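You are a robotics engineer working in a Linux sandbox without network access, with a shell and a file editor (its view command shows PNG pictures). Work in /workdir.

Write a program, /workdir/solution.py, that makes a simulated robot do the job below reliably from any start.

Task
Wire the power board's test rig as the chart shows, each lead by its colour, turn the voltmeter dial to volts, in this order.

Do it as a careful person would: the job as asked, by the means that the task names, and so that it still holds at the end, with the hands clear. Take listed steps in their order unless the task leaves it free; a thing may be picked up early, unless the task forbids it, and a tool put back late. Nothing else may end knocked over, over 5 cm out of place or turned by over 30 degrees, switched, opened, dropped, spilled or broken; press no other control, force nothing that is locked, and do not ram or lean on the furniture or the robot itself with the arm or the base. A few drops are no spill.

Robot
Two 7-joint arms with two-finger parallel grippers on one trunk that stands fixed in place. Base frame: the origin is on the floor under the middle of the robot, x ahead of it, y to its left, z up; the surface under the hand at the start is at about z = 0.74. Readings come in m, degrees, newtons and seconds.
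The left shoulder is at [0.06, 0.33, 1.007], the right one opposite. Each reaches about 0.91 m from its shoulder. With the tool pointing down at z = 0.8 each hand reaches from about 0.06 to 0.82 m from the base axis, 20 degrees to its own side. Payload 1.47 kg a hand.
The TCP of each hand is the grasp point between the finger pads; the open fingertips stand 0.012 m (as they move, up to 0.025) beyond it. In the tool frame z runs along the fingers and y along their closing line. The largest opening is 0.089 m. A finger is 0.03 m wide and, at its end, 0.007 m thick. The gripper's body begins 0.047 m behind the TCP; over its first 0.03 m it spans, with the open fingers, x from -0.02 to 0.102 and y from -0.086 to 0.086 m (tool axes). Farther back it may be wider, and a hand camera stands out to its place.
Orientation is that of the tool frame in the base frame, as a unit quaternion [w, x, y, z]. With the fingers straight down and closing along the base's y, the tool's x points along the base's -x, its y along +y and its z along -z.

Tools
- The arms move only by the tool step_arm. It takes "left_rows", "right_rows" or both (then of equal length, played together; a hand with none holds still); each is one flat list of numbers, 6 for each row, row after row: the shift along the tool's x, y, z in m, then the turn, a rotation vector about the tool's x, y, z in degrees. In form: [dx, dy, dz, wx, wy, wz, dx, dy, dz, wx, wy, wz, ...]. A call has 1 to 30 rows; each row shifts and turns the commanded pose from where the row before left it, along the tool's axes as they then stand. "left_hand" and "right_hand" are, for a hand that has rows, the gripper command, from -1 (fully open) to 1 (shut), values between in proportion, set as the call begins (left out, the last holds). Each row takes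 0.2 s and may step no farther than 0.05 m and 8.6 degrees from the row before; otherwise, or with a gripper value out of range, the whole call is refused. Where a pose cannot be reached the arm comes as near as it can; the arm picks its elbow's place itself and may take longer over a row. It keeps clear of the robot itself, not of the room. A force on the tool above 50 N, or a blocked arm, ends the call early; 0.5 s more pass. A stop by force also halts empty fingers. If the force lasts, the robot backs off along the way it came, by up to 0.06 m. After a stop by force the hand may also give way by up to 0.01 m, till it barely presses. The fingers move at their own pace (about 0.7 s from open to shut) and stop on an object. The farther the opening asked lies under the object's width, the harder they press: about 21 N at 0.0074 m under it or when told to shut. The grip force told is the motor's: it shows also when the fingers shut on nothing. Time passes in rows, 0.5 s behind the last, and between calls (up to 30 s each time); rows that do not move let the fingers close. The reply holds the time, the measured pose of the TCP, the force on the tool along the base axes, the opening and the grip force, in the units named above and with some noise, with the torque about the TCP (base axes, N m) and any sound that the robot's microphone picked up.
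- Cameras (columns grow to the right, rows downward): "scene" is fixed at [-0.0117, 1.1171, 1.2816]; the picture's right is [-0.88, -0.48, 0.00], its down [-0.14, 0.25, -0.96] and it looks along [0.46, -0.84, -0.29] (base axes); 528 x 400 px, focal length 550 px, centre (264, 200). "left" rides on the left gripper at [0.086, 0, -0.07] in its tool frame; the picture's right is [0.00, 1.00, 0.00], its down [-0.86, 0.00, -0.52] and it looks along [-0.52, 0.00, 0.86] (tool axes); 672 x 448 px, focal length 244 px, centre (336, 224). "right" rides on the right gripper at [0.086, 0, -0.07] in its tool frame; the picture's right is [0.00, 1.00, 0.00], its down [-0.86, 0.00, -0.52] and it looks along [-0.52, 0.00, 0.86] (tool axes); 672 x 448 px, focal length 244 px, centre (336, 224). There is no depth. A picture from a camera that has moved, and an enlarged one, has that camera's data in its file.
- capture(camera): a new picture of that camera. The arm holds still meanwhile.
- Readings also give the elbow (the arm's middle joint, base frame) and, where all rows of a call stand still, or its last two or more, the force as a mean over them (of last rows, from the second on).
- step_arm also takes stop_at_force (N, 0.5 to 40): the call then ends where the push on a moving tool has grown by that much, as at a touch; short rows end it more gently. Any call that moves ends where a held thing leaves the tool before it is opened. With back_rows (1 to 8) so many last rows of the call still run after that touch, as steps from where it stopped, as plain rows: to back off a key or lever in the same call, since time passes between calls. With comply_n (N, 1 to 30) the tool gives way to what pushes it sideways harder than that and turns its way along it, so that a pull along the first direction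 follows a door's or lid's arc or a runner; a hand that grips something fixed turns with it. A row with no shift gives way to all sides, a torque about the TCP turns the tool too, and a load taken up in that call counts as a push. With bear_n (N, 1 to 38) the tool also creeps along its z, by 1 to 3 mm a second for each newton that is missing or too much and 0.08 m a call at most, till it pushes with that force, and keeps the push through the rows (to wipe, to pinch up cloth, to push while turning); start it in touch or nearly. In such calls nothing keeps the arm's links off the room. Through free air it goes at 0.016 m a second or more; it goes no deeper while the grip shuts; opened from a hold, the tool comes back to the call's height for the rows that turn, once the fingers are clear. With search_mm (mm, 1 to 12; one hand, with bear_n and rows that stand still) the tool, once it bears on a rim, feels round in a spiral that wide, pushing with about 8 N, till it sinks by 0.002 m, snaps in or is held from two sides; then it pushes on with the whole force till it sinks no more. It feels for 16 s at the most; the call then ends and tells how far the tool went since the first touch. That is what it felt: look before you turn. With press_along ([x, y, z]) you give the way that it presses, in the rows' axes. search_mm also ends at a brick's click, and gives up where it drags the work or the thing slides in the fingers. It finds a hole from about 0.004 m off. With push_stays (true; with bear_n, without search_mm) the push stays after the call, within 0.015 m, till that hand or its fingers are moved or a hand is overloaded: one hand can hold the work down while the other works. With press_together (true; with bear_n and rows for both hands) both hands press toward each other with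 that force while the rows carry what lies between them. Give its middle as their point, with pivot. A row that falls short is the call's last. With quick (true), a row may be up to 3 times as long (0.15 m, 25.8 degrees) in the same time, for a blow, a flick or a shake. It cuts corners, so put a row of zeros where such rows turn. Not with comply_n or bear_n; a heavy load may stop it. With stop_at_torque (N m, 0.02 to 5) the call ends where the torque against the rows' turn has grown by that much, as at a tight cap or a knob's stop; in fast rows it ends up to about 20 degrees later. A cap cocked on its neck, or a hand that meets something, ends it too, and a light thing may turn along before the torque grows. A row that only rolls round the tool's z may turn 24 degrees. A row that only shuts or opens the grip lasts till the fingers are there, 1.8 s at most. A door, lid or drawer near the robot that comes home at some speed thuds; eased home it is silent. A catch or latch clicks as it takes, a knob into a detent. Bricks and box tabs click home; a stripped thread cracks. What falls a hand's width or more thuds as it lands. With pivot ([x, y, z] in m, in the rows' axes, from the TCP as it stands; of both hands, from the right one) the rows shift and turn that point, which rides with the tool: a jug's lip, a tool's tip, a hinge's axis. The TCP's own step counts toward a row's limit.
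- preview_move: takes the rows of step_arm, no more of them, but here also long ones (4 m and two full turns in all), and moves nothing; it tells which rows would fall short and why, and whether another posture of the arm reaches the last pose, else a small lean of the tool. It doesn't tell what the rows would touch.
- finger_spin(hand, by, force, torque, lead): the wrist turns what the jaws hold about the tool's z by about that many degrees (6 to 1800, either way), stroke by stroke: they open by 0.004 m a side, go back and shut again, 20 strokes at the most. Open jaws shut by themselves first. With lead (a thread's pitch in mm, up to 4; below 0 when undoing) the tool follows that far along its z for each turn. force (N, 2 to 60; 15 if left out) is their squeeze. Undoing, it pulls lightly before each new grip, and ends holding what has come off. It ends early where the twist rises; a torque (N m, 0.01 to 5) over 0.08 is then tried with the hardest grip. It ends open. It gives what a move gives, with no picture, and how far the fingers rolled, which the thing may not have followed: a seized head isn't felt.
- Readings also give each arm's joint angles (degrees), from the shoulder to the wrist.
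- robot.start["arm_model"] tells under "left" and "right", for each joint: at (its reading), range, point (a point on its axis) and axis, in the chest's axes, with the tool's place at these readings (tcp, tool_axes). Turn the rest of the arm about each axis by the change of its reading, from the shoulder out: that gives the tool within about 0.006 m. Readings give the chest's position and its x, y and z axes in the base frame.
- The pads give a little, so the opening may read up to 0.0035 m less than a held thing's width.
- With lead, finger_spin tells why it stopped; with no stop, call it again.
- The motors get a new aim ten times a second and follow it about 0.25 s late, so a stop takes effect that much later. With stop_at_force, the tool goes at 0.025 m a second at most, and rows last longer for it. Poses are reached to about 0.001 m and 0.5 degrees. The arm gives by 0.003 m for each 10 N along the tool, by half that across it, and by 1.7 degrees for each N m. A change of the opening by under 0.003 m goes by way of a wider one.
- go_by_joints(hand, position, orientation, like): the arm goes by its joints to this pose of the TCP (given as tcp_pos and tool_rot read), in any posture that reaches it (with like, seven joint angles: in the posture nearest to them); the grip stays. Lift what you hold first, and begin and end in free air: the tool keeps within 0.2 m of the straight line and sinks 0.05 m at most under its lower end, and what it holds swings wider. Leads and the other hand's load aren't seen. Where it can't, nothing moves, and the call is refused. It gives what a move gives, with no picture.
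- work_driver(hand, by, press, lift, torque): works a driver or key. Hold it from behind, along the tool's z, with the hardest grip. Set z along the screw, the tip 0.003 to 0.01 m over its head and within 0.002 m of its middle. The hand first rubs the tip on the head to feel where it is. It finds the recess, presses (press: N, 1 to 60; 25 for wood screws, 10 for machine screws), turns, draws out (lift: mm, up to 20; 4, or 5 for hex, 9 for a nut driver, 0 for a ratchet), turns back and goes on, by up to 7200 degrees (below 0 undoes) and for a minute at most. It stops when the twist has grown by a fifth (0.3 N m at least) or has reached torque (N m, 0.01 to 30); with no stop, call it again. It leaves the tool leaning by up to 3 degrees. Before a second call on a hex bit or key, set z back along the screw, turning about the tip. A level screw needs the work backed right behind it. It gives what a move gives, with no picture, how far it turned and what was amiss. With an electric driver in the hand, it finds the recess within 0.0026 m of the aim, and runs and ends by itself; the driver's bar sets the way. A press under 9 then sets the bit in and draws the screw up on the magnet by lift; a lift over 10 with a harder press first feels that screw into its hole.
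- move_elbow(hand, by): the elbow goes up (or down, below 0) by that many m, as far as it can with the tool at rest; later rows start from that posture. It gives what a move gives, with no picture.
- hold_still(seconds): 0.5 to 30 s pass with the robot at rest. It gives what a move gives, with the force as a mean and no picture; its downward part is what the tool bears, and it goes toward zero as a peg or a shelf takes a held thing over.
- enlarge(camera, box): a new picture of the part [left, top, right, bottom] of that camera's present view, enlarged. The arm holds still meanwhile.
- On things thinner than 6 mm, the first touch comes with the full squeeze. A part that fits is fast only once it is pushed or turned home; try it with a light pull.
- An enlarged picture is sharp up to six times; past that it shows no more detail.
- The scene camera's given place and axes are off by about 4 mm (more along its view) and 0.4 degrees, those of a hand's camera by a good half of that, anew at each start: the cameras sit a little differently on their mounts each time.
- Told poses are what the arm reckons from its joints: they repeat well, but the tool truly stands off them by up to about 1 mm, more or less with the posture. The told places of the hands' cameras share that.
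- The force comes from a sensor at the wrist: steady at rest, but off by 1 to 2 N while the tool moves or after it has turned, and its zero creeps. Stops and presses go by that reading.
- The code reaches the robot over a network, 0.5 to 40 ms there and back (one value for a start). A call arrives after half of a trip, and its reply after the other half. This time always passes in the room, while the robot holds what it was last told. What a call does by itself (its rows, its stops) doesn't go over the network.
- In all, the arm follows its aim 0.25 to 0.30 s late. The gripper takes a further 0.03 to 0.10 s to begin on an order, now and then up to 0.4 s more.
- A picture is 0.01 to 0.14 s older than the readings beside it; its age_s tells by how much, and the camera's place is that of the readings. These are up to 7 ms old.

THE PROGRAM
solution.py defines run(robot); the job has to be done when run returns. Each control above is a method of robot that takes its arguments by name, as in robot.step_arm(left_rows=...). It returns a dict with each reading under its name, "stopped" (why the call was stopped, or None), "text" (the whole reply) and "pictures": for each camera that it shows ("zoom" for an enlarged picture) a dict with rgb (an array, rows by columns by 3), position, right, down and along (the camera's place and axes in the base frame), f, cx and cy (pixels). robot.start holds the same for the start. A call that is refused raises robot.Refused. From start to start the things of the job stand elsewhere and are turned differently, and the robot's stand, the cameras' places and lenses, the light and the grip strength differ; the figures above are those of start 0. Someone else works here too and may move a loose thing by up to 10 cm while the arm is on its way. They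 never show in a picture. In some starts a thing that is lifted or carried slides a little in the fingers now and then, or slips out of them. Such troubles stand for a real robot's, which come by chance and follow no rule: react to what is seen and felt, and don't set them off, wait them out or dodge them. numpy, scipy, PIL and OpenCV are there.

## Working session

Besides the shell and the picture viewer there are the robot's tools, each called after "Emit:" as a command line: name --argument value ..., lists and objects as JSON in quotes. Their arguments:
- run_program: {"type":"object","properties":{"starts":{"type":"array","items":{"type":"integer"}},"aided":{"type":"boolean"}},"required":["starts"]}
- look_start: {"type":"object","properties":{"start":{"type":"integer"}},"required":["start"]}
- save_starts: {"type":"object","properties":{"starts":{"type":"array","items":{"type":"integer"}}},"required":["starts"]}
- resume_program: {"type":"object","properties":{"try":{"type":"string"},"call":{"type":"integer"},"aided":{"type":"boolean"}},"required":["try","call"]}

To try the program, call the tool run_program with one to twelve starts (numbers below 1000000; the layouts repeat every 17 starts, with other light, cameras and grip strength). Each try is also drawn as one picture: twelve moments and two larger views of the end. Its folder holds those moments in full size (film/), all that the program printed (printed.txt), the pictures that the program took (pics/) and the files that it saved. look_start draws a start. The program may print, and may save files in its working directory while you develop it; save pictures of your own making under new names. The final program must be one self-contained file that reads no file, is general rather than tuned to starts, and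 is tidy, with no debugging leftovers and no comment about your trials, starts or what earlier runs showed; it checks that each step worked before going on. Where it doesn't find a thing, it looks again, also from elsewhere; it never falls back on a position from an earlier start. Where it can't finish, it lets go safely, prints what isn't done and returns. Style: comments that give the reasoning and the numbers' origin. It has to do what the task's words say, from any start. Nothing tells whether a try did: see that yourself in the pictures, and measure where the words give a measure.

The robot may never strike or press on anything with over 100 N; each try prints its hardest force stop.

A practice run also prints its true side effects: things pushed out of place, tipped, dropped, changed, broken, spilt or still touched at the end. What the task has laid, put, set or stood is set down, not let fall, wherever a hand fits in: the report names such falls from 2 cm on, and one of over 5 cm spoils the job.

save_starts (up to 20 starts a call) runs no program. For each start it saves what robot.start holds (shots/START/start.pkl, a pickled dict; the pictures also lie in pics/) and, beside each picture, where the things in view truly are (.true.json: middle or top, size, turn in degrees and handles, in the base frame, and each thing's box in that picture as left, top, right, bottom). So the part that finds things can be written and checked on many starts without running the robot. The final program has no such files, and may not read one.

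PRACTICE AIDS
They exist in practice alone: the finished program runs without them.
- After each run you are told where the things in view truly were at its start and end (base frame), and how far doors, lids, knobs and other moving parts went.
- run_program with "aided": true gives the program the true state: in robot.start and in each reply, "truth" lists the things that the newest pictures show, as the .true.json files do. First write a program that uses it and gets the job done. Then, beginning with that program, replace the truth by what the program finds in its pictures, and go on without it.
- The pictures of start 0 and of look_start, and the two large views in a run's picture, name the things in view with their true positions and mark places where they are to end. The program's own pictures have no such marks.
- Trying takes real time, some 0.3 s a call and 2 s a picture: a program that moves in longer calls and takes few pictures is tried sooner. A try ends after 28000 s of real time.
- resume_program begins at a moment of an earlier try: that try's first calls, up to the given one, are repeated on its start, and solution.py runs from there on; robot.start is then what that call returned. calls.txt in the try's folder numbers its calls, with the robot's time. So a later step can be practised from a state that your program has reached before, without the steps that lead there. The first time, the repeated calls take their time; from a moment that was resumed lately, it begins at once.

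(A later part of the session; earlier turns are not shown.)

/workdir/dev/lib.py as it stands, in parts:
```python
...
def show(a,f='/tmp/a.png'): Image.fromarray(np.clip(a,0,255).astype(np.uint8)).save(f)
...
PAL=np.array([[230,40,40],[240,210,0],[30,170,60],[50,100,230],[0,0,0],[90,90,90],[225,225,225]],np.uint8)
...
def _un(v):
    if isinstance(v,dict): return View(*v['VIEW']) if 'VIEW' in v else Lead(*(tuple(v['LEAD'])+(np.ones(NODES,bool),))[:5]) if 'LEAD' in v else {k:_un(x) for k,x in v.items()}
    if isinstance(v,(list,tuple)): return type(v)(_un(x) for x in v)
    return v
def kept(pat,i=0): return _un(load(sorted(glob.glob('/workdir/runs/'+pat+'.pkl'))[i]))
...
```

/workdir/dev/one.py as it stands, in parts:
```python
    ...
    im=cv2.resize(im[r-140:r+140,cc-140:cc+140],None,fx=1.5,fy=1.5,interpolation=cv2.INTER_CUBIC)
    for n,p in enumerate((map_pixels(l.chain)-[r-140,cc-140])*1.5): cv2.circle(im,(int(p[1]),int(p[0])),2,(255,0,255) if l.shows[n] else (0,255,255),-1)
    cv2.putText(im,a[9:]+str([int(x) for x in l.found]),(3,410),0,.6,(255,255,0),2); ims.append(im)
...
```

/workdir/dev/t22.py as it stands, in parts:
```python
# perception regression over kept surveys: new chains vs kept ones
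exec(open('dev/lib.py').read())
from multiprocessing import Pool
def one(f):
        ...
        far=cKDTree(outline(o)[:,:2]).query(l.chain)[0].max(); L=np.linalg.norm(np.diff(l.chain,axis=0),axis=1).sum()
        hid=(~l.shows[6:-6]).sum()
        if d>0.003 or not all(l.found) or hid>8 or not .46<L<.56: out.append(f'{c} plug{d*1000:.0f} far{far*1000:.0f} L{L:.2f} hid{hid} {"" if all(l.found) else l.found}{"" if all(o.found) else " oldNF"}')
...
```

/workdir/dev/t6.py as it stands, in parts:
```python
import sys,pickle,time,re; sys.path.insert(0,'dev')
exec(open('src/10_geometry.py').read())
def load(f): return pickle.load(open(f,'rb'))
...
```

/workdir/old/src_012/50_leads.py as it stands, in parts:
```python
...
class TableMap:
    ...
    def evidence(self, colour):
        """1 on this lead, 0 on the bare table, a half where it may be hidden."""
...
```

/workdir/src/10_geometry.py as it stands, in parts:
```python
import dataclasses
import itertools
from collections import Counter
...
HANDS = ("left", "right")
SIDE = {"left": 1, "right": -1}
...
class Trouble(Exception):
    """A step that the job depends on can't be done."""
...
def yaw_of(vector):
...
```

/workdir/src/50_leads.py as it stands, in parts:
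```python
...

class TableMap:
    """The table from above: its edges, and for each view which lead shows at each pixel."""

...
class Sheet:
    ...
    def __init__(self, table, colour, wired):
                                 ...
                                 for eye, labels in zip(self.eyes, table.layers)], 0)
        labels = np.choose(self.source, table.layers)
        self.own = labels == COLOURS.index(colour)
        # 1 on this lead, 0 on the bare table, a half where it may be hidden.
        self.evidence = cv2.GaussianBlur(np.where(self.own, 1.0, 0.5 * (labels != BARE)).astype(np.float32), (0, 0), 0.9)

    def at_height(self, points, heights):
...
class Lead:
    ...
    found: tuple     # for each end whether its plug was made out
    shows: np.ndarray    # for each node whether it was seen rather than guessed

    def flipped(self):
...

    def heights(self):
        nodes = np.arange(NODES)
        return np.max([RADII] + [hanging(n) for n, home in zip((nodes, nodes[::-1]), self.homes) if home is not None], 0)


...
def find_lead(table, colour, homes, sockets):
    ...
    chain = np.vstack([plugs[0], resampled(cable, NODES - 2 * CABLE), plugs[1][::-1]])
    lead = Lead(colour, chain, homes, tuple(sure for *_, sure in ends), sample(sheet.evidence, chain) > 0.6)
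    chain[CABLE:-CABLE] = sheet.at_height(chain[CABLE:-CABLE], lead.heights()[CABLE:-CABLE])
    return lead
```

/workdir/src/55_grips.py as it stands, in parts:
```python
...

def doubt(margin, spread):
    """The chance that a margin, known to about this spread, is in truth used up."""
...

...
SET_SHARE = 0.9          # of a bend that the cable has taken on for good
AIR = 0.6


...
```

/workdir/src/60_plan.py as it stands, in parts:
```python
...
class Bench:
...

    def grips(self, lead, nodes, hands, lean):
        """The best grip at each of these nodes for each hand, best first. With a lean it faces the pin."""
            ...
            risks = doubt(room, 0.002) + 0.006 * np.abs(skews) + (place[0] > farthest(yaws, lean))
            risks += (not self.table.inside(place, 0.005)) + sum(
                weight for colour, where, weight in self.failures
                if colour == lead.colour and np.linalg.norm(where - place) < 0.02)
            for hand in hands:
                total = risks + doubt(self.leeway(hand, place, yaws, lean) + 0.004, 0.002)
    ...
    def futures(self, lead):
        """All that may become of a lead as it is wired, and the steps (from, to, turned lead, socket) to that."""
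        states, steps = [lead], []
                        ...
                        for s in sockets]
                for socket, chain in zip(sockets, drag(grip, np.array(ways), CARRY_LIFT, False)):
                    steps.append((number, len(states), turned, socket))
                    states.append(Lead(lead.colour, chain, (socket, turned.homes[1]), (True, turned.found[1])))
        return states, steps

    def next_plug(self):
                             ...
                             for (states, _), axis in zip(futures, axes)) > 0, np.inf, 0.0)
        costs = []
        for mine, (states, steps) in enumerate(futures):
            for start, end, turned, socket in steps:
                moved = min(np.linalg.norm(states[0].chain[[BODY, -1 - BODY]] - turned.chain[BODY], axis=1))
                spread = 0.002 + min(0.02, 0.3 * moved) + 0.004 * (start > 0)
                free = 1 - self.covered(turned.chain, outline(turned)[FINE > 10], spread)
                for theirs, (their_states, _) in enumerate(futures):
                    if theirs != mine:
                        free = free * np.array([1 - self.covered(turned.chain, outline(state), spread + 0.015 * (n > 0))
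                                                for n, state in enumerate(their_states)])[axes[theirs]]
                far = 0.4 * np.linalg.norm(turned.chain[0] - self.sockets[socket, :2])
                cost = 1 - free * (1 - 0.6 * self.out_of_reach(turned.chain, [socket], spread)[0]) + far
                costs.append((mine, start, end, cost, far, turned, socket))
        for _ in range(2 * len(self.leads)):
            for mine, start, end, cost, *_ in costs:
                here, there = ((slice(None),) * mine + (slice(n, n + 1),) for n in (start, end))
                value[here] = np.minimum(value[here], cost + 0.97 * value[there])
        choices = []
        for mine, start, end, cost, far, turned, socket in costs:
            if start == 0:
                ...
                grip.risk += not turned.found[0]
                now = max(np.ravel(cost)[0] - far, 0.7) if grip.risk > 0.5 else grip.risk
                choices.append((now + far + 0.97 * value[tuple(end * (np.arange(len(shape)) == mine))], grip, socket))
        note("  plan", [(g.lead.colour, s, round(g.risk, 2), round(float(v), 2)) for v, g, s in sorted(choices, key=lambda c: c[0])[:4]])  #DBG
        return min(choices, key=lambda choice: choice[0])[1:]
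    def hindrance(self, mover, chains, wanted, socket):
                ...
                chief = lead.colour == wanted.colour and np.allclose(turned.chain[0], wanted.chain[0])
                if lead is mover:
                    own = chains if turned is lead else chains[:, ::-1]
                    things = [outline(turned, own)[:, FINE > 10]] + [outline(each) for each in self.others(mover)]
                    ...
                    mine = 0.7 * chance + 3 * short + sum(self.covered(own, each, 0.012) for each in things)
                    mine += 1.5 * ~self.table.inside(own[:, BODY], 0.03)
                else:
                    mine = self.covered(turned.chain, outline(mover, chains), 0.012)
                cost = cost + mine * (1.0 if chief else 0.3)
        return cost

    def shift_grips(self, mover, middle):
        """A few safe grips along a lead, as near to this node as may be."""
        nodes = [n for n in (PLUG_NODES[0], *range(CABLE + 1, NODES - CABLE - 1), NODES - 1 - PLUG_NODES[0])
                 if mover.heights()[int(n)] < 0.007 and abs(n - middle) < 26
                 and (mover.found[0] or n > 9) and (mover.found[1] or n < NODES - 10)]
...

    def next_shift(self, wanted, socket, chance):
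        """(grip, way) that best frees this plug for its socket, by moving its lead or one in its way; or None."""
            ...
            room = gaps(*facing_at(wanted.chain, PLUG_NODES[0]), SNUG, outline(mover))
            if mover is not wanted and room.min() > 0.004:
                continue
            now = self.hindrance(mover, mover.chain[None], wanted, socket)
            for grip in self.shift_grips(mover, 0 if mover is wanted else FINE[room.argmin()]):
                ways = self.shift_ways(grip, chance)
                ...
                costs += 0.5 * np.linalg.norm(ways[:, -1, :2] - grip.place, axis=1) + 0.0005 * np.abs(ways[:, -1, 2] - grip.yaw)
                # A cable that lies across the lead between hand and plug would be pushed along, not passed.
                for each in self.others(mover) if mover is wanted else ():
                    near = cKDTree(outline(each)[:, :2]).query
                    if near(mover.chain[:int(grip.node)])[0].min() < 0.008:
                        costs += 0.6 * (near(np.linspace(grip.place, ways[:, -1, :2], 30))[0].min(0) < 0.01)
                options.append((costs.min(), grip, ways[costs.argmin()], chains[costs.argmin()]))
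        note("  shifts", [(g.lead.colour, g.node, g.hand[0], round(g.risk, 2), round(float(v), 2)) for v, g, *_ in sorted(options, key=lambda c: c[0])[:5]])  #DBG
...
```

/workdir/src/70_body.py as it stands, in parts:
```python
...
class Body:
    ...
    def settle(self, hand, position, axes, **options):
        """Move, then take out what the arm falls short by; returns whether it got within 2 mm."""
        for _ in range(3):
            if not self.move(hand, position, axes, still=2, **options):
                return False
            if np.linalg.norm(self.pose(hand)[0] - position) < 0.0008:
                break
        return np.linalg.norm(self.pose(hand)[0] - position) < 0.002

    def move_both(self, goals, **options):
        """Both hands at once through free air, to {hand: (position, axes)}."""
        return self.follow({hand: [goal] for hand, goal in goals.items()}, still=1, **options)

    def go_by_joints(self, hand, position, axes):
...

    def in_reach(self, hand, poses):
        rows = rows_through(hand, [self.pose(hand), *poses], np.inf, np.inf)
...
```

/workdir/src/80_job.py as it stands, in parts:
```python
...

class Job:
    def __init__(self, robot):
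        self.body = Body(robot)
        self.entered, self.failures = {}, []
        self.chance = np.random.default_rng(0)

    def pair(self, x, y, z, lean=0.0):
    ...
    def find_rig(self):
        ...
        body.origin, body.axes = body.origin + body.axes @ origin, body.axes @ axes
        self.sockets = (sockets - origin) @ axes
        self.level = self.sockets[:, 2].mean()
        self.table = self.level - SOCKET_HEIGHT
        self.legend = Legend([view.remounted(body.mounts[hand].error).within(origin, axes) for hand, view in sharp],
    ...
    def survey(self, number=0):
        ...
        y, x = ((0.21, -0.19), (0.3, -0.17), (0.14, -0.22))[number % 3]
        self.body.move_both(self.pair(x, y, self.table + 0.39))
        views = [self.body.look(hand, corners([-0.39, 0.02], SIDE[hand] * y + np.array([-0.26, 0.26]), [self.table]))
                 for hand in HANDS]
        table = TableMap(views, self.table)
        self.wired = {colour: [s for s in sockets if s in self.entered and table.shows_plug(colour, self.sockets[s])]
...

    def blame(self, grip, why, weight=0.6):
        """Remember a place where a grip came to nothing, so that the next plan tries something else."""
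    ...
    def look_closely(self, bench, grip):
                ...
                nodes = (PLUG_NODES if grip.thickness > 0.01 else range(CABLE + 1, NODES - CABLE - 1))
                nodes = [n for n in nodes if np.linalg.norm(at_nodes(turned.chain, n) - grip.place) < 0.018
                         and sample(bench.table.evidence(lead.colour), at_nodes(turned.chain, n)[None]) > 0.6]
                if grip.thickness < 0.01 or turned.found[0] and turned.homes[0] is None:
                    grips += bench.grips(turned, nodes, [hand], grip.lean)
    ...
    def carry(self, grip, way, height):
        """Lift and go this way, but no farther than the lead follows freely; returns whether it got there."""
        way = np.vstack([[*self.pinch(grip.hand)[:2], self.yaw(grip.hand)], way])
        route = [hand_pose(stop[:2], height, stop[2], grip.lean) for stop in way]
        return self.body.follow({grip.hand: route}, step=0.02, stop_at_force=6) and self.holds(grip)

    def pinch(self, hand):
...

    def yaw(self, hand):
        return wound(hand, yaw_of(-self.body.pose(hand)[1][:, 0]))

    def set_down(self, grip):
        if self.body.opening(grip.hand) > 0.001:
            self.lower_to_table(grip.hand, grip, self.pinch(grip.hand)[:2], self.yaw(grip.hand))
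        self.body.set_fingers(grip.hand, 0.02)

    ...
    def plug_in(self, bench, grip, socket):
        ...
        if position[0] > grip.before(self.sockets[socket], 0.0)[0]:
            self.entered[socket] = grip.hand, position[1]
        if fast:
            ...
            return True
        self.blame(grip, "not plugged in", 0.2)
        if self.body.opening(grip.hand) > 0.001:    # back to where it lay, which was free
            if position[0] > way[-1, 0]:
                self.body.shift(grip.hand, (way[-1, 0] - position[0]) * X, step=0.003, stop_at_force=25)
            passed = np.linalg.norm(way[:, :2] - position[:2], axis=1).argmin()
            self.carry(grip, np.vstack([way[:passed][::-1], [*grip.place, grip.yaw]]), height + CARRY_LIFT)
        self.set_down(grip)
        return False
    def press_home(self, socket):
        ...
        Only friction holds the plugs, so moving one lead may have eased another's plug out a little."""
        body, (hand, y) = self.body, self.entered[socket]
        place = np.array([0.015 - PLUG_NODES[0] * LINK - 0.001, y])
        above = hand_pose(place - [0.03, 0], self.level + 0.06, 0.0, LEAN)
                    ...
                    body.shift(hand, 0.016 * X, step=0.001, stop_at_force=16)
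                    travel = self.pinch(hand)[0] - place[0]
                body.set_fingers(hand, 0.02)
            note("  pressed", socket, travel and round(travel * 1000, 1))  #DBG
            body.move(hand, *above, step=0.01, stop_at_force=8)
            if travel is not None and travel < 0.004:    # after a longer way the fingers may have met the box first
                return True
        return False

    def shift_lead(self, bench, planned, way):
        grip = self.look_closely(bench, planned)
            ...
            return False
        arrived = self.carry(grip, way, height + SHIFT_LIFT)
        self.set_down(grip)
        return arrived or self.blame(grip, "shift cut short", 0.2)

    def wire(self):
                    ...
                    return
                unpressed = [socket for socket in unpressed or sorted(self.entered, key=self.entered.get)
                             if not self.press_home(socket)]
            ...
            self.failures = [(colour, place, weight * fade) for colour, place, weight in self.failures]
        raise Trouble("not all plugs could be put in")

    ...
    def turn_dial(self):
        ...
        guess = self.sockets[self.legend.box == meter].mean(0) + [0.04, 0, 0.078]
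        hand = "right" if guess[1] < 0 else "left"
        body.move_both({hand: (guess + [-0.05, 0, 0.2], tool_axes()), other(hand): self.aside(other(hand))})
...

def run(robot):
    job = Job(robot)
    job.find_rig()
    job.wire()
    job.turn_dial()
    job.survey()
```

View /tmp/a.png

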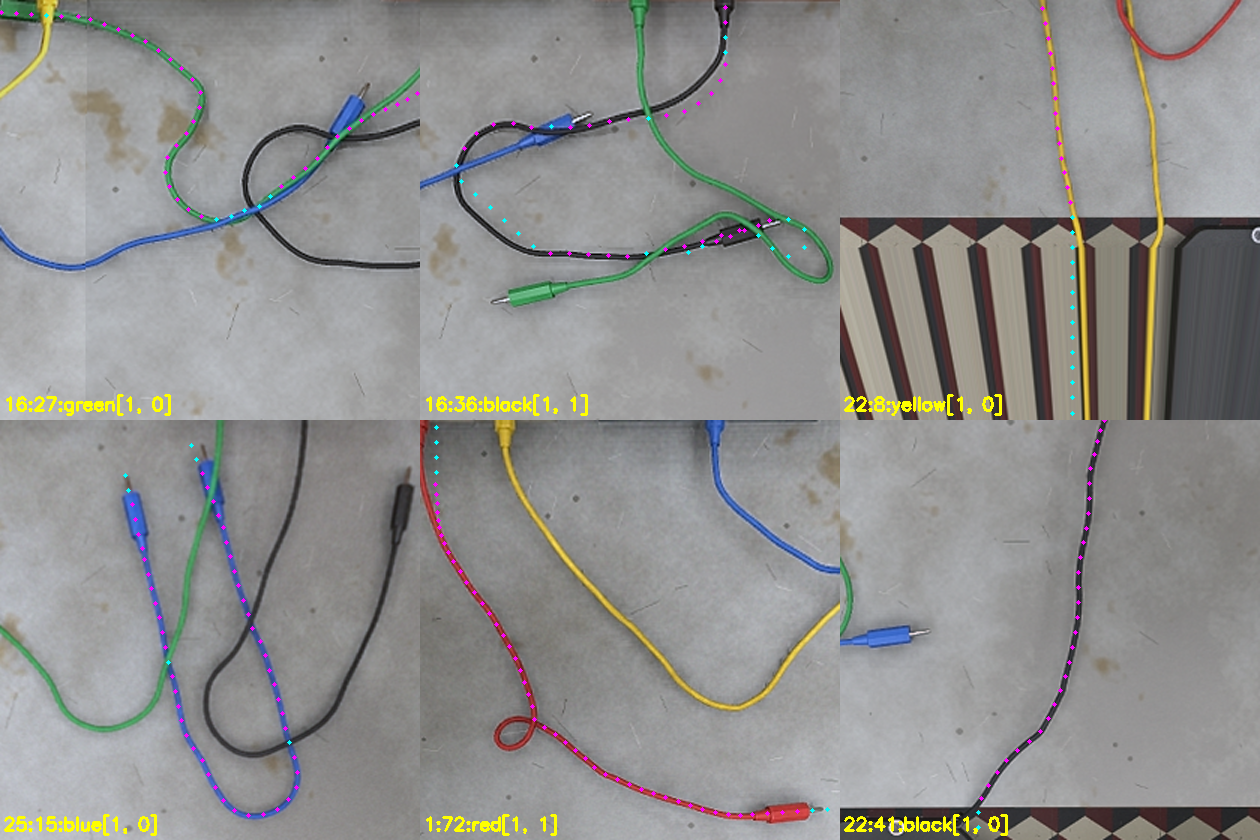

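```bash
cd /workdir && python - <<'E'
def sub(p, *pairs):
    s=open(p).read()
    for a,b in zip(pairs[::2],pairs[1::2]):
        assert s.count(a)==1,(p,a,s.count(a))
        s=s.replace(a,b)
    open(p,'w').write(s)
sub('src/50_leads.py',
'''        labels = np.choose(self.source, table.layers)
        self.own = labels == COLOURS.index(colour)''','''        self.labels = np.choose(self.source, table.layers)
        self.own = self.labels == COLOURS.index(colour)''',
'''        self.evidence = cv2.GaussianBlur(np.where(self.own, 1.0, 0.5 * (labels != BARE)).astype(np.float32), (0, 0), 0.9)
''','''        self.evidence = cv2.GaussianBlur(np.where(self.own, 1, 0.5 * (self.labels != BARE)).astype(np.float32), (0, 0), 0.9)
''',
'''    shows: np.ndarray    # for each node whether it was seen rather than guessed
''','''    shows: np.ndarray    # for each node and colour whether that colour shows there
''',
'''    def heights(self):
        nodes = np.arange(NODES)
''','''    def seen(self):
        return self.shows[:, COLOURS.index(self.colour)]

    def under(self, other):
        """The nodes where the other lead lies over this one."""
        return np.flatnonzero(self.shows[:, COLOURS.index(other.colour)])

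    def heights(self):
        nodes = np.arange(NODES)
''',
'''    lead = Lead(colour, chain, homes, tuple(sure for *_, sure in ends), sample(sheet.evidence, chain) > 0.6)
''','''    labels = sample(sheet.labels, resampled(chain, 10 * NODES), 0).reshape(NODES, 10, 1)
    shows = (labels == np.arange(len(COLOURS))).sum(1) >= 2      # a cable across covers 4 of a node's 10 mm
    lead = Lead(colour, chain, homes, tuple(sure for *_, sure in ends), shows)
''')
sub('dev/lib.py',"(np.ones(NODES,bool),)","(np.ones((NODES,5),bool),)")
sub('dev/t22.py',"l.shows[6:-6]","l.seen()[6:-6]")
sub('dev/one.py',"(255,0,255) if l.shows[n] else (0,255,255)","(255,255,255) if l.shows[n].sum()-l.seen()[n] else (255,0,255) if l.seen()[n] else (0,255,255)")
sub('src/55_grips.py',
'''def doubt(margin''','''def meets(points, others, within=0.007):
    """Which of these points lie on the others; along two lines that cross, they are never 7 mm apart."""
    return cKDTree(others[:, :2]).query(points, distance_upper_bound=within)[0] < within


def doubt(margin''',
'AIR = 0.6\n','AIR = 0.6                # a cable lifted by h (m) is off the table for this times the root of h\n')
sub('src/60_plan.py',
'''    def grips(self, lead, nodes, hands, lean):''','''    def blamed(self, lead, places):
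        """How much has lately come to nothing with this lead at these places."""
        return sum(weight * (np.linalg.norm(places - where, axis=-1) < 0.02)
                   for colour, where, weight in self.failures if colour == lead.colour)

    def hook_cost(self, lead, over):
        """A lead that runs under another and is carried back over it hooks it and drags it along.

        That costs little while both have slack, and the farther apart their sockets are, the less they have."""
        middles = [self.sockets[list(self.wiring[each.colour]), 1].mean() for each in (lead, over)]
        return 0.1 + 5 * (middles[0] - middles[1]) ** 2

    def grips(self, lead, nodes, hands, lean):''',
'''            risks += (not self.table.inside(place, 0.005)) + sum(
                weight for colour, where, weight in self.failures
                if colour == lead.colour and np.linalg.norm(where - place) < 0.02)
''','''            risks += self.blamed(lead, place) + (not self.table.inside(place, 0.005)) + (not lead.seen()[round(node)])
''',
'''                    steps.append((number, len(states), turned, socket))
                    states.append(Lead(lead.colour, chain, (socket, turned.homes[1]), (True, turned.found[1])))
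''','''                    steps.append((number, len(states), turned, socket, resampled(np.vstack([place, way[:, :2]]), 70)))
                    states.append(dataclasses.replace(turned, chain=chain, homes=(socket, turned.homes[1])))
''',
'''                for socket, chain in zip(sockets, drag(''','''                for socket, way, chain in zip(sockets, ways, drag(''',
'and the steps (from, to, turned lead, socket) to that','and the steps (from, to, turned lead, socket, way)',
'''            for start, end, turned, socket in steps:
''','''            for start, end, turned, socket, way in steps:
''',
'''                free = 1 - self.covered(turned.chain, outline(turned)[FINE > 10], spread)
                for theirs, (their_states, _) in enumerate(futures):
                    if theirs != mine:
                        free = free * np.array([1 - self.covered(turned.chain, outline(state), spread + 0.015 * (n > 0))
                                                for n, state in enumerate(their_states)])[axes[theirs]]
                far = 0.4 * np.linalg.norm(turned.chain[0] - self.sockets[socket, :2])
                cost = 1 - free * (1 - 0.6 * self.out_of_reach(turned.chain, [socket], spread)[0]) + far
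                costs.append((mine, start, end, cost, far, turned, socket))
''','''                free = 1 - self.covered(turned.chain, outline(turned)[FINE > 10], spread)
                effort = 0.4 * np.linalg.norm(turned.chain[0] - self.sockets[socket, :2])
                for theirs, other in enumerate(self.leads):
                    if theirs != mine:
                        free = free * (1 - self.covered(turned.chain, outlines[theirs], spread + 0.015 * (axes[theirs].ravel() > 0)))[axes[theirs]]
                        hooks = np.array([meets(way, each).any() and meets(turned.chain, each).any() for each in outlines[theirs]])
                        # What moves later lies on top; if both have moved by then, either may.
                        on_top = np.where(axes[theirs] > 0, 0.5 if start else 1, len(turned.under(other)) > 0)
                        effort = effort + hooks[axes[theirs]] * on_top * self.hook_cost(turned, other)
                cost = 1 - free * (1 - 0.6 * self.out_of_reach(turned.chain, [socket], spread)[0]) + effort
                costs.append((mine, start, end, cost, np.ravel(effort)[0], turned, socket))
''',
'''        costs = []
        for mine, (states, steps)''','''        costs, outlines = [], [np.array([outline(state) for state in states]) for states, _ in futures]
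        for mine, (states, steps)''',
'for mine, start, end, cost, far, turned, socket in costs:','for mine, start, end, cost, effort, turned, socket in costs:',
'np.ravel(cost)[0] - far,','np.ravel(cost)[0] - effort,','(now + far + 0.97','(now + effort + 0.97',
'''                    mine += 1.5 * ~self.table.inside(own[:, BODY], 0.03)
                else:
                    mine = self.covered(turned.chain, outline(mover, chains), 0.012)
''','''                    mine += 1.5 * ~self.table.inside(own[:, BODY], 0.03)
                    mine += 6 * np.maximum(self.table.beyond_edges(own[:, BODY]).max(-1), 0)
                    # A plug that failed where it lies, or isn't made out there, has to get away.
                    mine += (trouble + (not turned.found[0])) * doubt(np.linalg.norm(own[:, BODY] - turned.chain[BODY], axis=1) - 0.03, 0.01)
                    mine += sum(self.hook_cost(lead, each) * (0.3 + 4 * trouble) * meets(own, outline(each)).any(1)
                                for each in self.others(lead) if len(lead.under(each)))
                else:
                    mine = self.covered(turned.chain, outline(mover, chains), 0.012)
                    mine += self.hook_cost(lead, mover) * (0.3 + 4 * trouble) * meets(chains, outline(lead)).any(1)
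''',
'''                if lead is mover:
                    own =''','''                trouble = min(self.blamed(lead, at_nodes(turned.chain, PLUG_NODES[0])), 0.6)
                if lead is mover:
                    own =''',
'''            if mover is not wanted and room.min() > 0.004:
                continue
''','''            if mover is wanted:
                middle = 0
            elif room.min() < 0.004:
                middle = FINE[room.argmin()]
            elif len(wanted.under(mover)):
                middle = np.linalg.norm(mover.chain - wanted.chain[wanted.under(mover)[0]], axis=1).argmin()
            else:
                continue
''',
'self.shift_grips(mover, 0 if mover is wanted else FINE[room.argmin()])','self.shift_grips(mover, middle)',
'''                # A cable that lies across the lead between hand and plug would be pushed along, not passed.
                for each in self.others(mover) if mover is wanted else ():
                    near = cKDTree(outline(each)[:, :2]).query
                    if near(mover.chain[:int(grip.node)])[0].min() < 0.008:
                        costs += 0.6 * (near(np.linspace(grip.place, ways[:, -1, :2], 30))[0].min(0) < 0.01)
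''','''                costs += self.tangling(grip, ways, chains)
''',
'''    def next_shift(self''','''    def tangling(self, grip, ways, chains):
        """The cost of each way for hooking a lead, or for slipping under one where it hangs from its socket."""
        track, swept = np.linspace(grip.place, ways[:, -1, :2], 40), np.linspace(grip.lead.chain, chains, 16)[3:]
        cost = 0.0
        for each in self.others(grip.lead):
            if len(grip.lead.under(each)):
                cost += (0.4 + self.hook_cost(grip.lead, each)) * meets(track, outline(each), 0.01).any(0)
            if any(home is not None for home in each.homes):
                cost += 0.3 * meets(swept, each.chain[each.heights() > 0.012], 0.012).any((0, 2))
        return cost

    def next_shift(self''')
sub('src/70_body.py',
'''    def in_reach(''','''    def unwind(self, hand, position, axes):
        """With the upper arm upright, the first and third joints creep against each other toward their ends."""
        if abs(self.readings[hand + "_joint angles"][2] - POSTURE[2]) > 20 or np.linalg.norm(self.pose(hand)[0] - position) > 0.01:
            self.go_by_joints(hand, position, axes)

    def in_reach(''')
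sub('src/80_job.py',
'self.entered, self.failures = {}, []','self.entered, self.failures = set(), []',
'''        self.body.move_both(self.pair(x, y, self.table + 0.39))
        views = [self.body.look(hand, corners([-0.39, 0.02], SIDE[hand] * y + np.array([-0.26, 0.26]), [self.table]))
                 for hand in HANDS]
''','''        poses, views = self.pair(x, y, self.table + 0.39), []
        self.body.move_both(poses)
        for hand in HANDS:
            self.body.unwind(hand, *poses[hand])
        for hand in HANDS:
            views.append(self.body.look(hand, corners([-0.39, 0.02], SIDE[hand] * np.array([-0.09, y + 0.28]), [self.table])))
''',
'''                nodes = [n for n in nodes if np.linalg.norm(at_nodes(turned.chain, n) - grip.place) < 0.018
                         and sample(bench.table.evidence(lead.colour), at_nodes(turned.chain, n)[None]) > 0.6]
''','''                nodes = [n for n in nodes if np.linalg.norm(at_nodes(turned.chain, n) - grip.place) < 0.018]
''',
'''        way = np.vstack([[*self.pinch(grip.hand)[:2], self.yaw(grip.hand)], way])
        route = [hand_pose(stop[:2], height, stop[2], grip.lean) for stop in way]
        return self.body.follow({grip.hand: route}, step=0.02, stop_at_force=6) and self.holds(grip)
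''','''        for _ in range(3):
            start = self.stand(grip.hand)
            route = [hand_pose(stop[:2], height, stop[2], grip.lean) for stop in (start, *way)]
            # A hooked lead doubles the pull, and 10 N draw a plug. The sensor may be 2 N off in motion.
            if self.body.follow({grip.hand: route}, step=0.02, stop_at_force=3.5):
                return self.holds(grip)
            if not self.holds(grip) or apart(self.stand(grip.hand), start) < 0.01:
                break
            way = way[apart(way, self.stand(grip.hand)).argmin():]
        return False
''',
'''    def yaw(self, hand):
        return wound(hand, yaw_of(-self.body.pose(hand)[1][:, 0]))
''','''    def stand(self, hand):
        """The hand's (x, y, yaw), as ways give it."""
        return np.r_[self.pinch(hand)[:2], wound(hand, yaw_of(-self.body.pose(hand)[1][:, 0]))]

    def retreat(self, grip, way, height, count):
        """Back by so many stops of the way that the hand has come."""
        way = np.vstack([[*grip.place, grip.yaw], way])
        back = way[:max(apart(way, self.stand(grip.hand)).argmin(), 1)][::-1]
        if self.body.opening(grip.hand) > 0.001:
            self.carry(grip, back[:count], height)
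''',
'''            self.lower_to_table(grip.hand, grip, self.pinch(grip.hand)[:2], self.yaw(grip.hand))
''','''            stand = self.stand(grip.hand)
            self.lower_to_table(grip.hand, grip, stand[:2], stand[2])
''',
'self.entered[socket] = grip.hand, position[1]','self.entered.add(socket)',
'''        self.blame(grip, "not plugged in", 0.2)
        if self.body.opening(grip.hand) > 0.001:    # back to where it lay, which was free
            if position[0] > way[-1, 0]:
                self.body.shift(grip.hand, (way[-1, 0] - position[0]) * X, step=0.003, stop_at_force=25)
            passed = np.linalg.norm(way[:, :2] - position[:2], axis=1).argmin()
            self.carry(grip, np.vstack([way[:passed][::-1], [*grip.place, grip.yaw]]), height + CARRY_LIFT)
''','''        self.blame(grip, "not plugged in", 0.3)
        if position[0] > way[-1, 0] and self.body.opening(grip.hand) > 0.001:
            self.body.shift(grip.hand, (way[-1, 0] - position[0]) * X, step=0.003, stop_at_force=25)
        self.retreat(grip, way, height + CARRY_LIFT, len(way))      # to where it lay, which was free
''',
'''        body, (hand, y) = self.body, self.entered[socket]
''','''        body, y = self.body, self.sockets[socket, 1]
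        hand = self.nearer_hand(self.sockets[socket])
''',
'''                    travel = self.pinch(hand)[0] - place[0]
''','''                    travel = self.pinch(hand)[0] - place[0]
                else:
                    self.entered.discard(socket)    # what showed there lies on the table
''',
'''            if travel is not None and travel < 0.004:    # after a longer way the fingers may have met the box first
                return True
''','''            if travel is not None and travel < 0.004:    # after a longer way the fingers may have met the box first
                return True
            if socket not in self.entered:
                break
''',
'''        arrived = self.carry(grip, way, height + SHIFT_LIFT)
''','''        arrived = self.carry(grip, way, height + SHIFT_LIFT)
        if not arrived:
            self.retreat(grip, way, height + SHIFT_LIFT, 1)      # a taut cable would spring from the fingers
''',
'sorted(self.entered, key=self.entered.get)','sorted(sum(self.wired.values(), []))',
'''    def blame(self''','''    def nearer_hand(self, point):
        return "left" if (self.body.origin + self.body.axes @ point)[1] > 0 else "right"

    def blame(self''',
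'''hand = "right" if guess[1] < 0 else "left"''','hand = self.nearer_hand(guess)',
'''def run(robot):
    job = Job(robot)
    job.find_rig()
    job.wire()
    job.turn_dial()
    job.survey()
''','''    def check_wiring(self):
        """The last look; it also leaves both hands well clear of the rig."""
        for number in range(3):
            self.survey(number)
            if not self.unwired():
                return
        raise Trouble("not in any more: " + self.unwired())

    def unwired(self):
        return ", ".join(colour for colour in COLOURS if len(self.wired[colour]) < 2)

    def let_go(self):
        """A hand that is still down sets down what it may hold, opens and rises."""
        for hand in HANDS:
            if self.table is not None and self.body.pose(hand)[0][2] < self.table + 0.2:
                if 0.001 < self.body.opening(hand) < 0.014:
                    self.body.shift(hand, (self.table - self.pinch(hand)[2]) * Z, step=0.002, stop_at_force=3)
                self.body.set_fingers(hand, 0.02)
                self.rise(hand)


def run(robot):
    job = Job(robot)
    steps = [("finding the rig", job.find_rig), ("wiring the leads", job.wire),
             ("turning the dial to volts", job.turn_dial), ("checking the wiring", job.check_wiring)]
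    for number, (_, step) in enumerate(steps):
        try:
            step()
        except (Trouble, robot.Refused) as trouble:
            with contextlib.suppress(robot.Refused):
                job.let_go()
            print(f"Not done: {', '.join(name for name, _ in steps[number:])} ({trouble}).")
            return
    print("All five leads are wired as the chart shows, and the dial is at VOLTS.")
''',
'''        raise Trouble("not all plugs could be put in")''','''        raise Trouble("not wired: " + self.unwired() if self.unwired() else "a plug can't be pressed home")''',
'''        self.chance = np.random.default_rng(0)
''','''        self.chance, self.table = np.random.default_rng(0), None
''',
'''class Job:
''','''def apart(a, b):
    """Between stops (x, y, yaw) of a way; a degree counts as 1 mm."""
    return np.linalg.norm((a - b) * [1, 1, 0.001], axis=-1)


class Job:
''',
'''        self.sockets = (sockets - origin) @ axes
''','''        self.sockets = (sockets - origin) @ axes
        if body.robot.start["time"] > 5: self.entered = set(range(13))  #DBG
''')
sub('src/10_geometry.py','import dataclasses\n','import contextlib\nimport dataclasses\n')
E
sh dev/build.sh; cat > dev/t23.py <<'E'
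# plan on kept surveys: t23.py run:k ...
exec(open('dev/lib.py').read())
WIR=dict(red=(2,0),yellow=(1,5),green=(8,10),blue=(3,6),black=(9,11))
for a in sys.argv[1:]:
    run,k=a.split(':'); K=kept(f'{run}/k{int(k):03d}_survey'); R=kept(f'{run}/k*_rig'); t0=time.process_time(); t=TableMap(K['views'],K['table'])
    leads=[find_lead(t,c,K['wired'][c],R['sockets']) for c in COLOURS]
    sh={h:((np.array([0.06,SIDE[h]*.33,1.007])-R['origin'])@R['axes'])[:2] for h in HANDS}
    b=Bench(t,[l for l in leads if l],R['sockets'],WIR,sh,K['failures']); print('==',a,[(l.colour,o.colour,l.under(o).tolist()) for l in b.leads for o in b.others(l) if len(l.under(o))])
    t1=time.process_time(); g,s=b.next_plug(); t2=time.process_time()
    if g.risk>=.5:
        x=b.next_shift(g.lead,s,np.random.default_rng(0)); print('  SHIFT',x and (x[0].lead.colour,x[0].node,x[0].place.round(3),x[1][-1].round(3),b.foreseen[3].round(3)))
    print('  time',round(t1-t0,1),round(t2-t1,1),round(time.process_time()-t2,1))
E
export OMP_NUM_THREADS=1; sed -i 's/round(g.risk, 2)/round(float(g.risk), 2)/' src/60_plan.py; python dev/t23.py 012_start19:3 012_start19:39 012_start19:45 012_start19:57 012_start21:18 012_start21:21 012_start22:35 012_start22:41
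```

```text
1647 solution.py
== 012_start19:3 [('red', 'green', [37]), ('green', 'red', [22])]
  plan [('red', 2, 0.02, 1.71), ('black', 11, 0.02, 1.71), ('yellow', 1, 0.02, 1.71), ('yellow', 5, 0.02, 1.74)]
  time 3.3 1.0 0.0
== 012_start19:39 [('red', 'blue', [16, 17]), ('yellow', 'red', [18]), ('yellow', 'blue', [22]), ('yellow', 'black', [52]), ('green', 'black', [2]), ('blue', 'red', [13, 14]), ('blue', 'green', [47])]
  plan [('green', 10, 0.06, 0.2), ('blue', 6, 0.05, 1.85)]
  time 2.5 0.1 0.0
== 012_start19:45 [('red', 'blue', [16, 17]), ('yellow', 'red', [18]), ('yellow', 'blue', [23]), ('yellow', 'black', [51]), ('green', 'yellow', [46]), ('green', 'black', [2]), ('blue', 'red', [13, 14]), ('blue', 'green', [40])]
  plan [('green', 10, 0.03, 0.88), ('blue', 6, 0.05, 1.27)]
  time 2.5 0.1 0.0
== 012_start19:57 [('red', 'blue', [16]), ('yellow', 'red', [18]), ('yellow', 'blue', [26, 27, 28]), ('yellow', 'black', [51]), ('green', 'yellow', [42, 43]), ('green', 'black', [2]), ('blue', 'red', [13]), ('blue', 'yellow', [30, 31, 32, 33, 35, 36, 37, 38]), ('blue', 'black', [51])]
  plan [('green', 10, 0.2, 1.01)]
  time 2.4 0.0 0.0
== 012_start21:18 [('yellow', 'red', [10, 52, 53]), ('green', 'red', [15, 16]), ('green', 'black', [2]), ('blue', 'green', [4, 52]), ('black', 'blue', [18])]
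  plan [('blue', 6, 0.05, 3.14), ('blue', 3, 0.05, 3.19), ('red', 2, 2.03, 3.72), ('yellow', 5, 0.02, 3.72)]
  time 2.7 0.2 0.0
== 012_start21:21 [('red', 'blue', [49]), ('red', 'black', [52, 53]), ('yellow', 'red', [11, 50]), ('green', 'red', [14, 15, 16]), ('green', 'blue', [16]), ('blue', 'green', [19, 42, 43]), ('blue', 'black', [2]), ('black', 'blue', [27, 28, 29])]
  plan [('red', 2, 2.22, 2.98), ('blue', 3, 1.58, 3.02), ('yellow', 5, 1.02, 3.91), ('black', 9, 0.04, 4.19)]
  shifts [('red', 9, 'r', 0.05, -2.02), ('red', 9, 'l', 0.06, -2.02), ('red', 15, 'r', 0.05, -1.81), ('red', 15, 'l', 0.05, -1.8), ('green', 21, 'r', 0.04, -0.21)]
  SHIFT ('red', 9, array([-0.082,  0.017]), array([-0.284,  0.254, 13.11 ]), array([-0.229,  0.217]))
  time 2.6 0.1 5.2
== 012_start22:35 [('red', 'yellow', [15]), ('yellow', 'black', [51, 52]), ('green', 'black', [2]), ('blue', 'black', [2])]
  plan [('blue', 3, 1.05, 2.19), ('green', 10, 1.11, 2.81)]
  shifts [('blue', 3.6, 'r', 0.04, -0.53), ('blue', 17, 'r', 0.19, -0.36), ('blue', 17, 'l', 0.2, -0.31), ('blue', 9, 'r', 0.04, -0.08), ('black', 22, 'l', 0.04, 0.05)]
  SHIFT ('blue', 3.6, array([-0.07 , -0.238]), array([ -0.122,  -0.19 , -50.099]), array([-0.118, -0.196]))
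  time 2.4 0.0 2.6
== 012_start22:41 [('red', 'yellow', [15]), ('green', 'blue', [28, 29, 32, 33]), ('green', 'black', [2]), ('blue', 'black', [2])]
  plan [('green', 10, 0.04, 1.12), ('blue', 3, 0.84, 1.18), ('black', 9, 3.07, 1.76)]
  time 2.5 0.1 0.0
```

```bash
cd /workdir && export OMP_NUM_THREADS=1 && python - <<'E'
p='src/50_leads.py'; s=open(p).read()
s=s.replace('''        """The nodes where the other lead lies over this one."""
        return np.flatnonzero(self.shows[:, COLOURS.index(other.colour)])
''','''        """The nodes where the other lead lies over this one; a raised one may show 0.02 m off its place."""
        return np.flatnonzero(self.shows[:, COLOURS.index(other.colour)] & meets(self.chain, other.chain, 0.025))
''')
m='''def meets(points, others, within=0.007):
    """Which of these points lie on the others; along two lines that cross, they are never 7 mm apart."""
    return cKDTree(others[:, :2]).query(points, distance_upper_bound=within)[0] < within


'''
s=s.replace('class TableMap:',m+'class TableMap:'); open(p,'w').write(s)
p='src/55_grips.py'; s=open(p).read(); s=s.replace(m,''); open(p,'w').write(s)
E
python dev/seq.py 012_start22 26 44 0.7; python dev/sum.py 012_start22 | sed -n 10,18p | cut -c1-200
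```

```text
k026 n5 yel1l y59 r0.04 t0.2 search [-6.9 -1.2 1.3] 
k029 n6 yel5l y-41 r0.04 t-0.0 [-0.7 -0.3 1. ] 
k032 n7 bla11r y-42 r0.04 t-0.7 [-5.5 -0.5 1.8] 
k035 n8 blu3l y-39 r1.05 S:blue 3.6 right [ -70. -238.] -39 [-269. -50. -36.] t-0.3 t3.4 FAIL shift cut short heard: pop
k038 n7 [('black', (True, False))] 5 gre10r y49 r1.05 S:green 15 right [-135. -109.] 33 [-186. -83. 38.] t-0.3 t-0.4
k041 n7 [('black', (True, False))] 5 gre10r y37 r0.04 t-0.3 [-4.7 -0.8 2.2] 
k044 n8 [('black', (True, False))] 5 bla9r y-203 r1.91 S:black 16 right [-254. -254.] -13 [-213. -232. 17.] t-0.3 t-0.7
k047 n8 [('black', (True, False))] 5 bla9r y-199 r1.14 S:black 10 right [-293. -248.] -34 [-247. -254. -11.] t-0.2 t-0.8
k050 n8 [('black', (True, False))] 5 bla9r y-197 r1.14 S:black 10 right [-287. -268.] -18 [-252. -259. -3.] t-0.3 t-0.7
```

View /tmp/a.png

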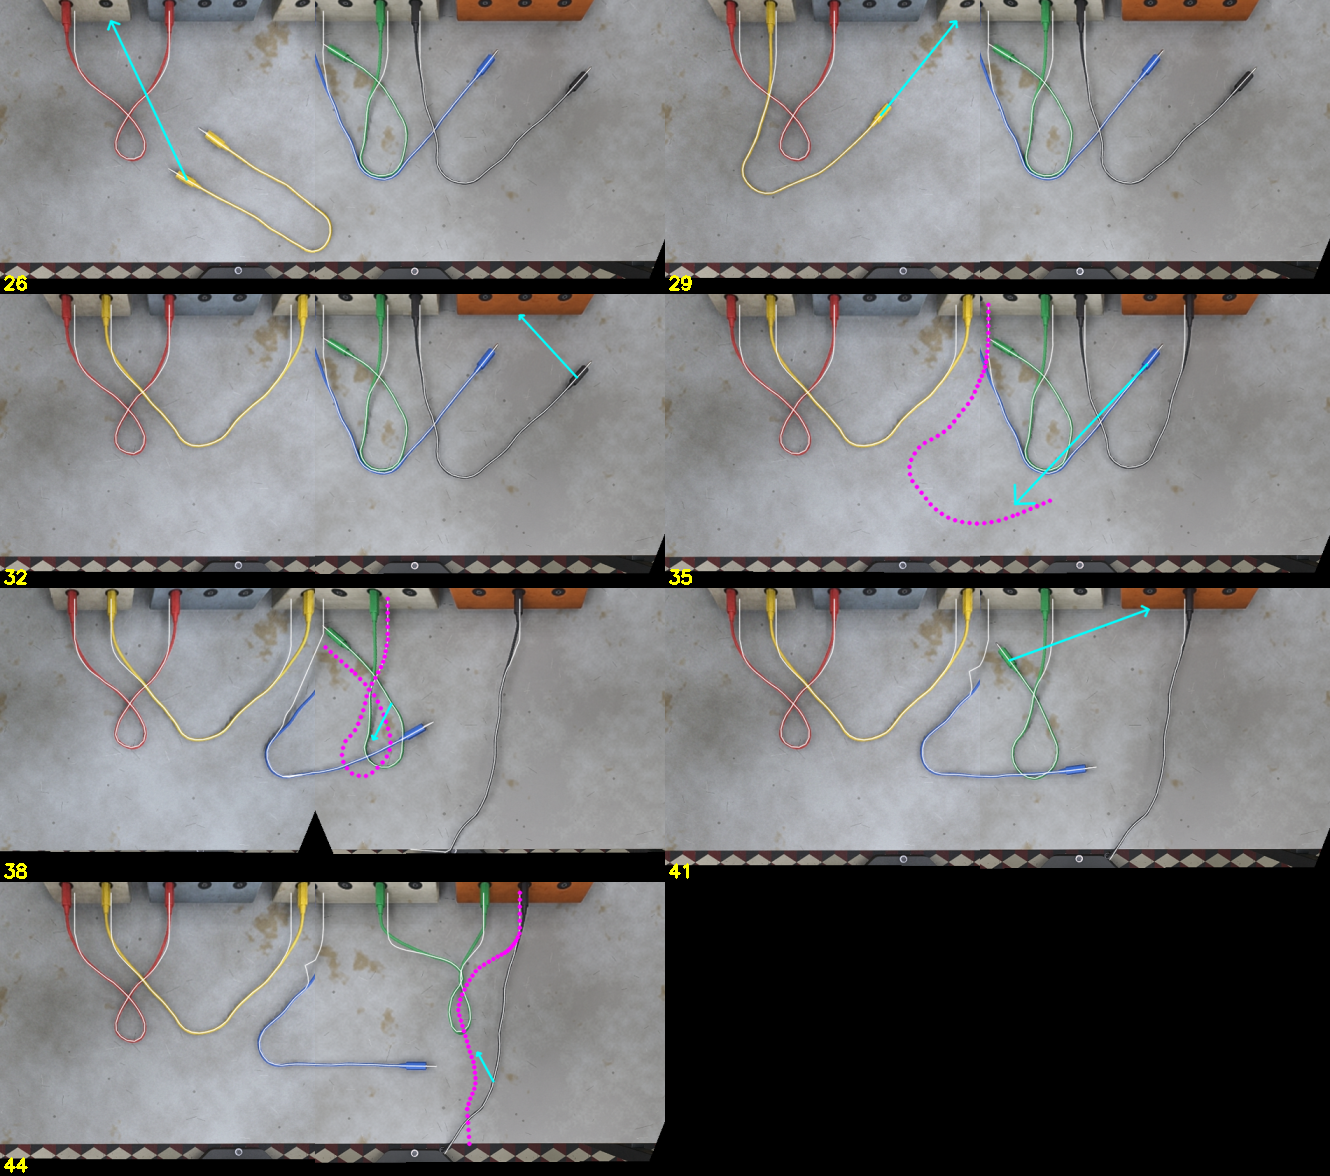

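```bash
cd /workdir && export OMP_NUM_THREADS=1 && cat > /tmp/t.py <<'E'
exec(open('dev/lib.py').read())
ims=[]
for run,k in (('012_start22',35),('012_start22',32),('012_start21',18),('012_start19',39)):
    K=kept(f'{run}/k{k:03d}_survey'); R=kept(f'{run}/k*_rig'); t=TableMap(K['views'],K['table'])
    leads=[find_lead(t,c,K['wired'][c],R['sockets']) for c in COLOURS]
    sh=Sheet(t,'red',R['sockets'][[]]); fl=np.choose(sh.source[...,None],[t.flatten(v)[0]/g*150 for v,g in zip(t.views,t.greys)])
    for a,b in itertools.combinations(leads,2):
        m=meets(a.chain,b.chain,0.008)
        for n in np.flatnonzero(m[1:]&~m[:-1])+1:
            r,c=map_pixels(a.chain[n]).astype(int)
            im=cv2.resize(np.vstack([fl[r-18:r+18,c-18:c+18],PAL[sh.labels][r-18:r+18,c-18:c+18]]).astype(np.float32),None,fx=4,fy=4,interpolation=cv2.INTER_NEAREST)
            cv2.putText(im,f'{a.colour[:3]}<{len(a.under(b))} {b.colour[:3]}<{len(b.under(a))}',(2,14),0,.5,(255,255,255),1); ims.append(im)
while len(ims)%9: ims.append(ims[0]*0)
show(np.vstack([np.hstack(ims[i:i+9]) for i in range(0,len(ims),9)]))
E
python /tmp/t.py
```

```text
(no output)
```

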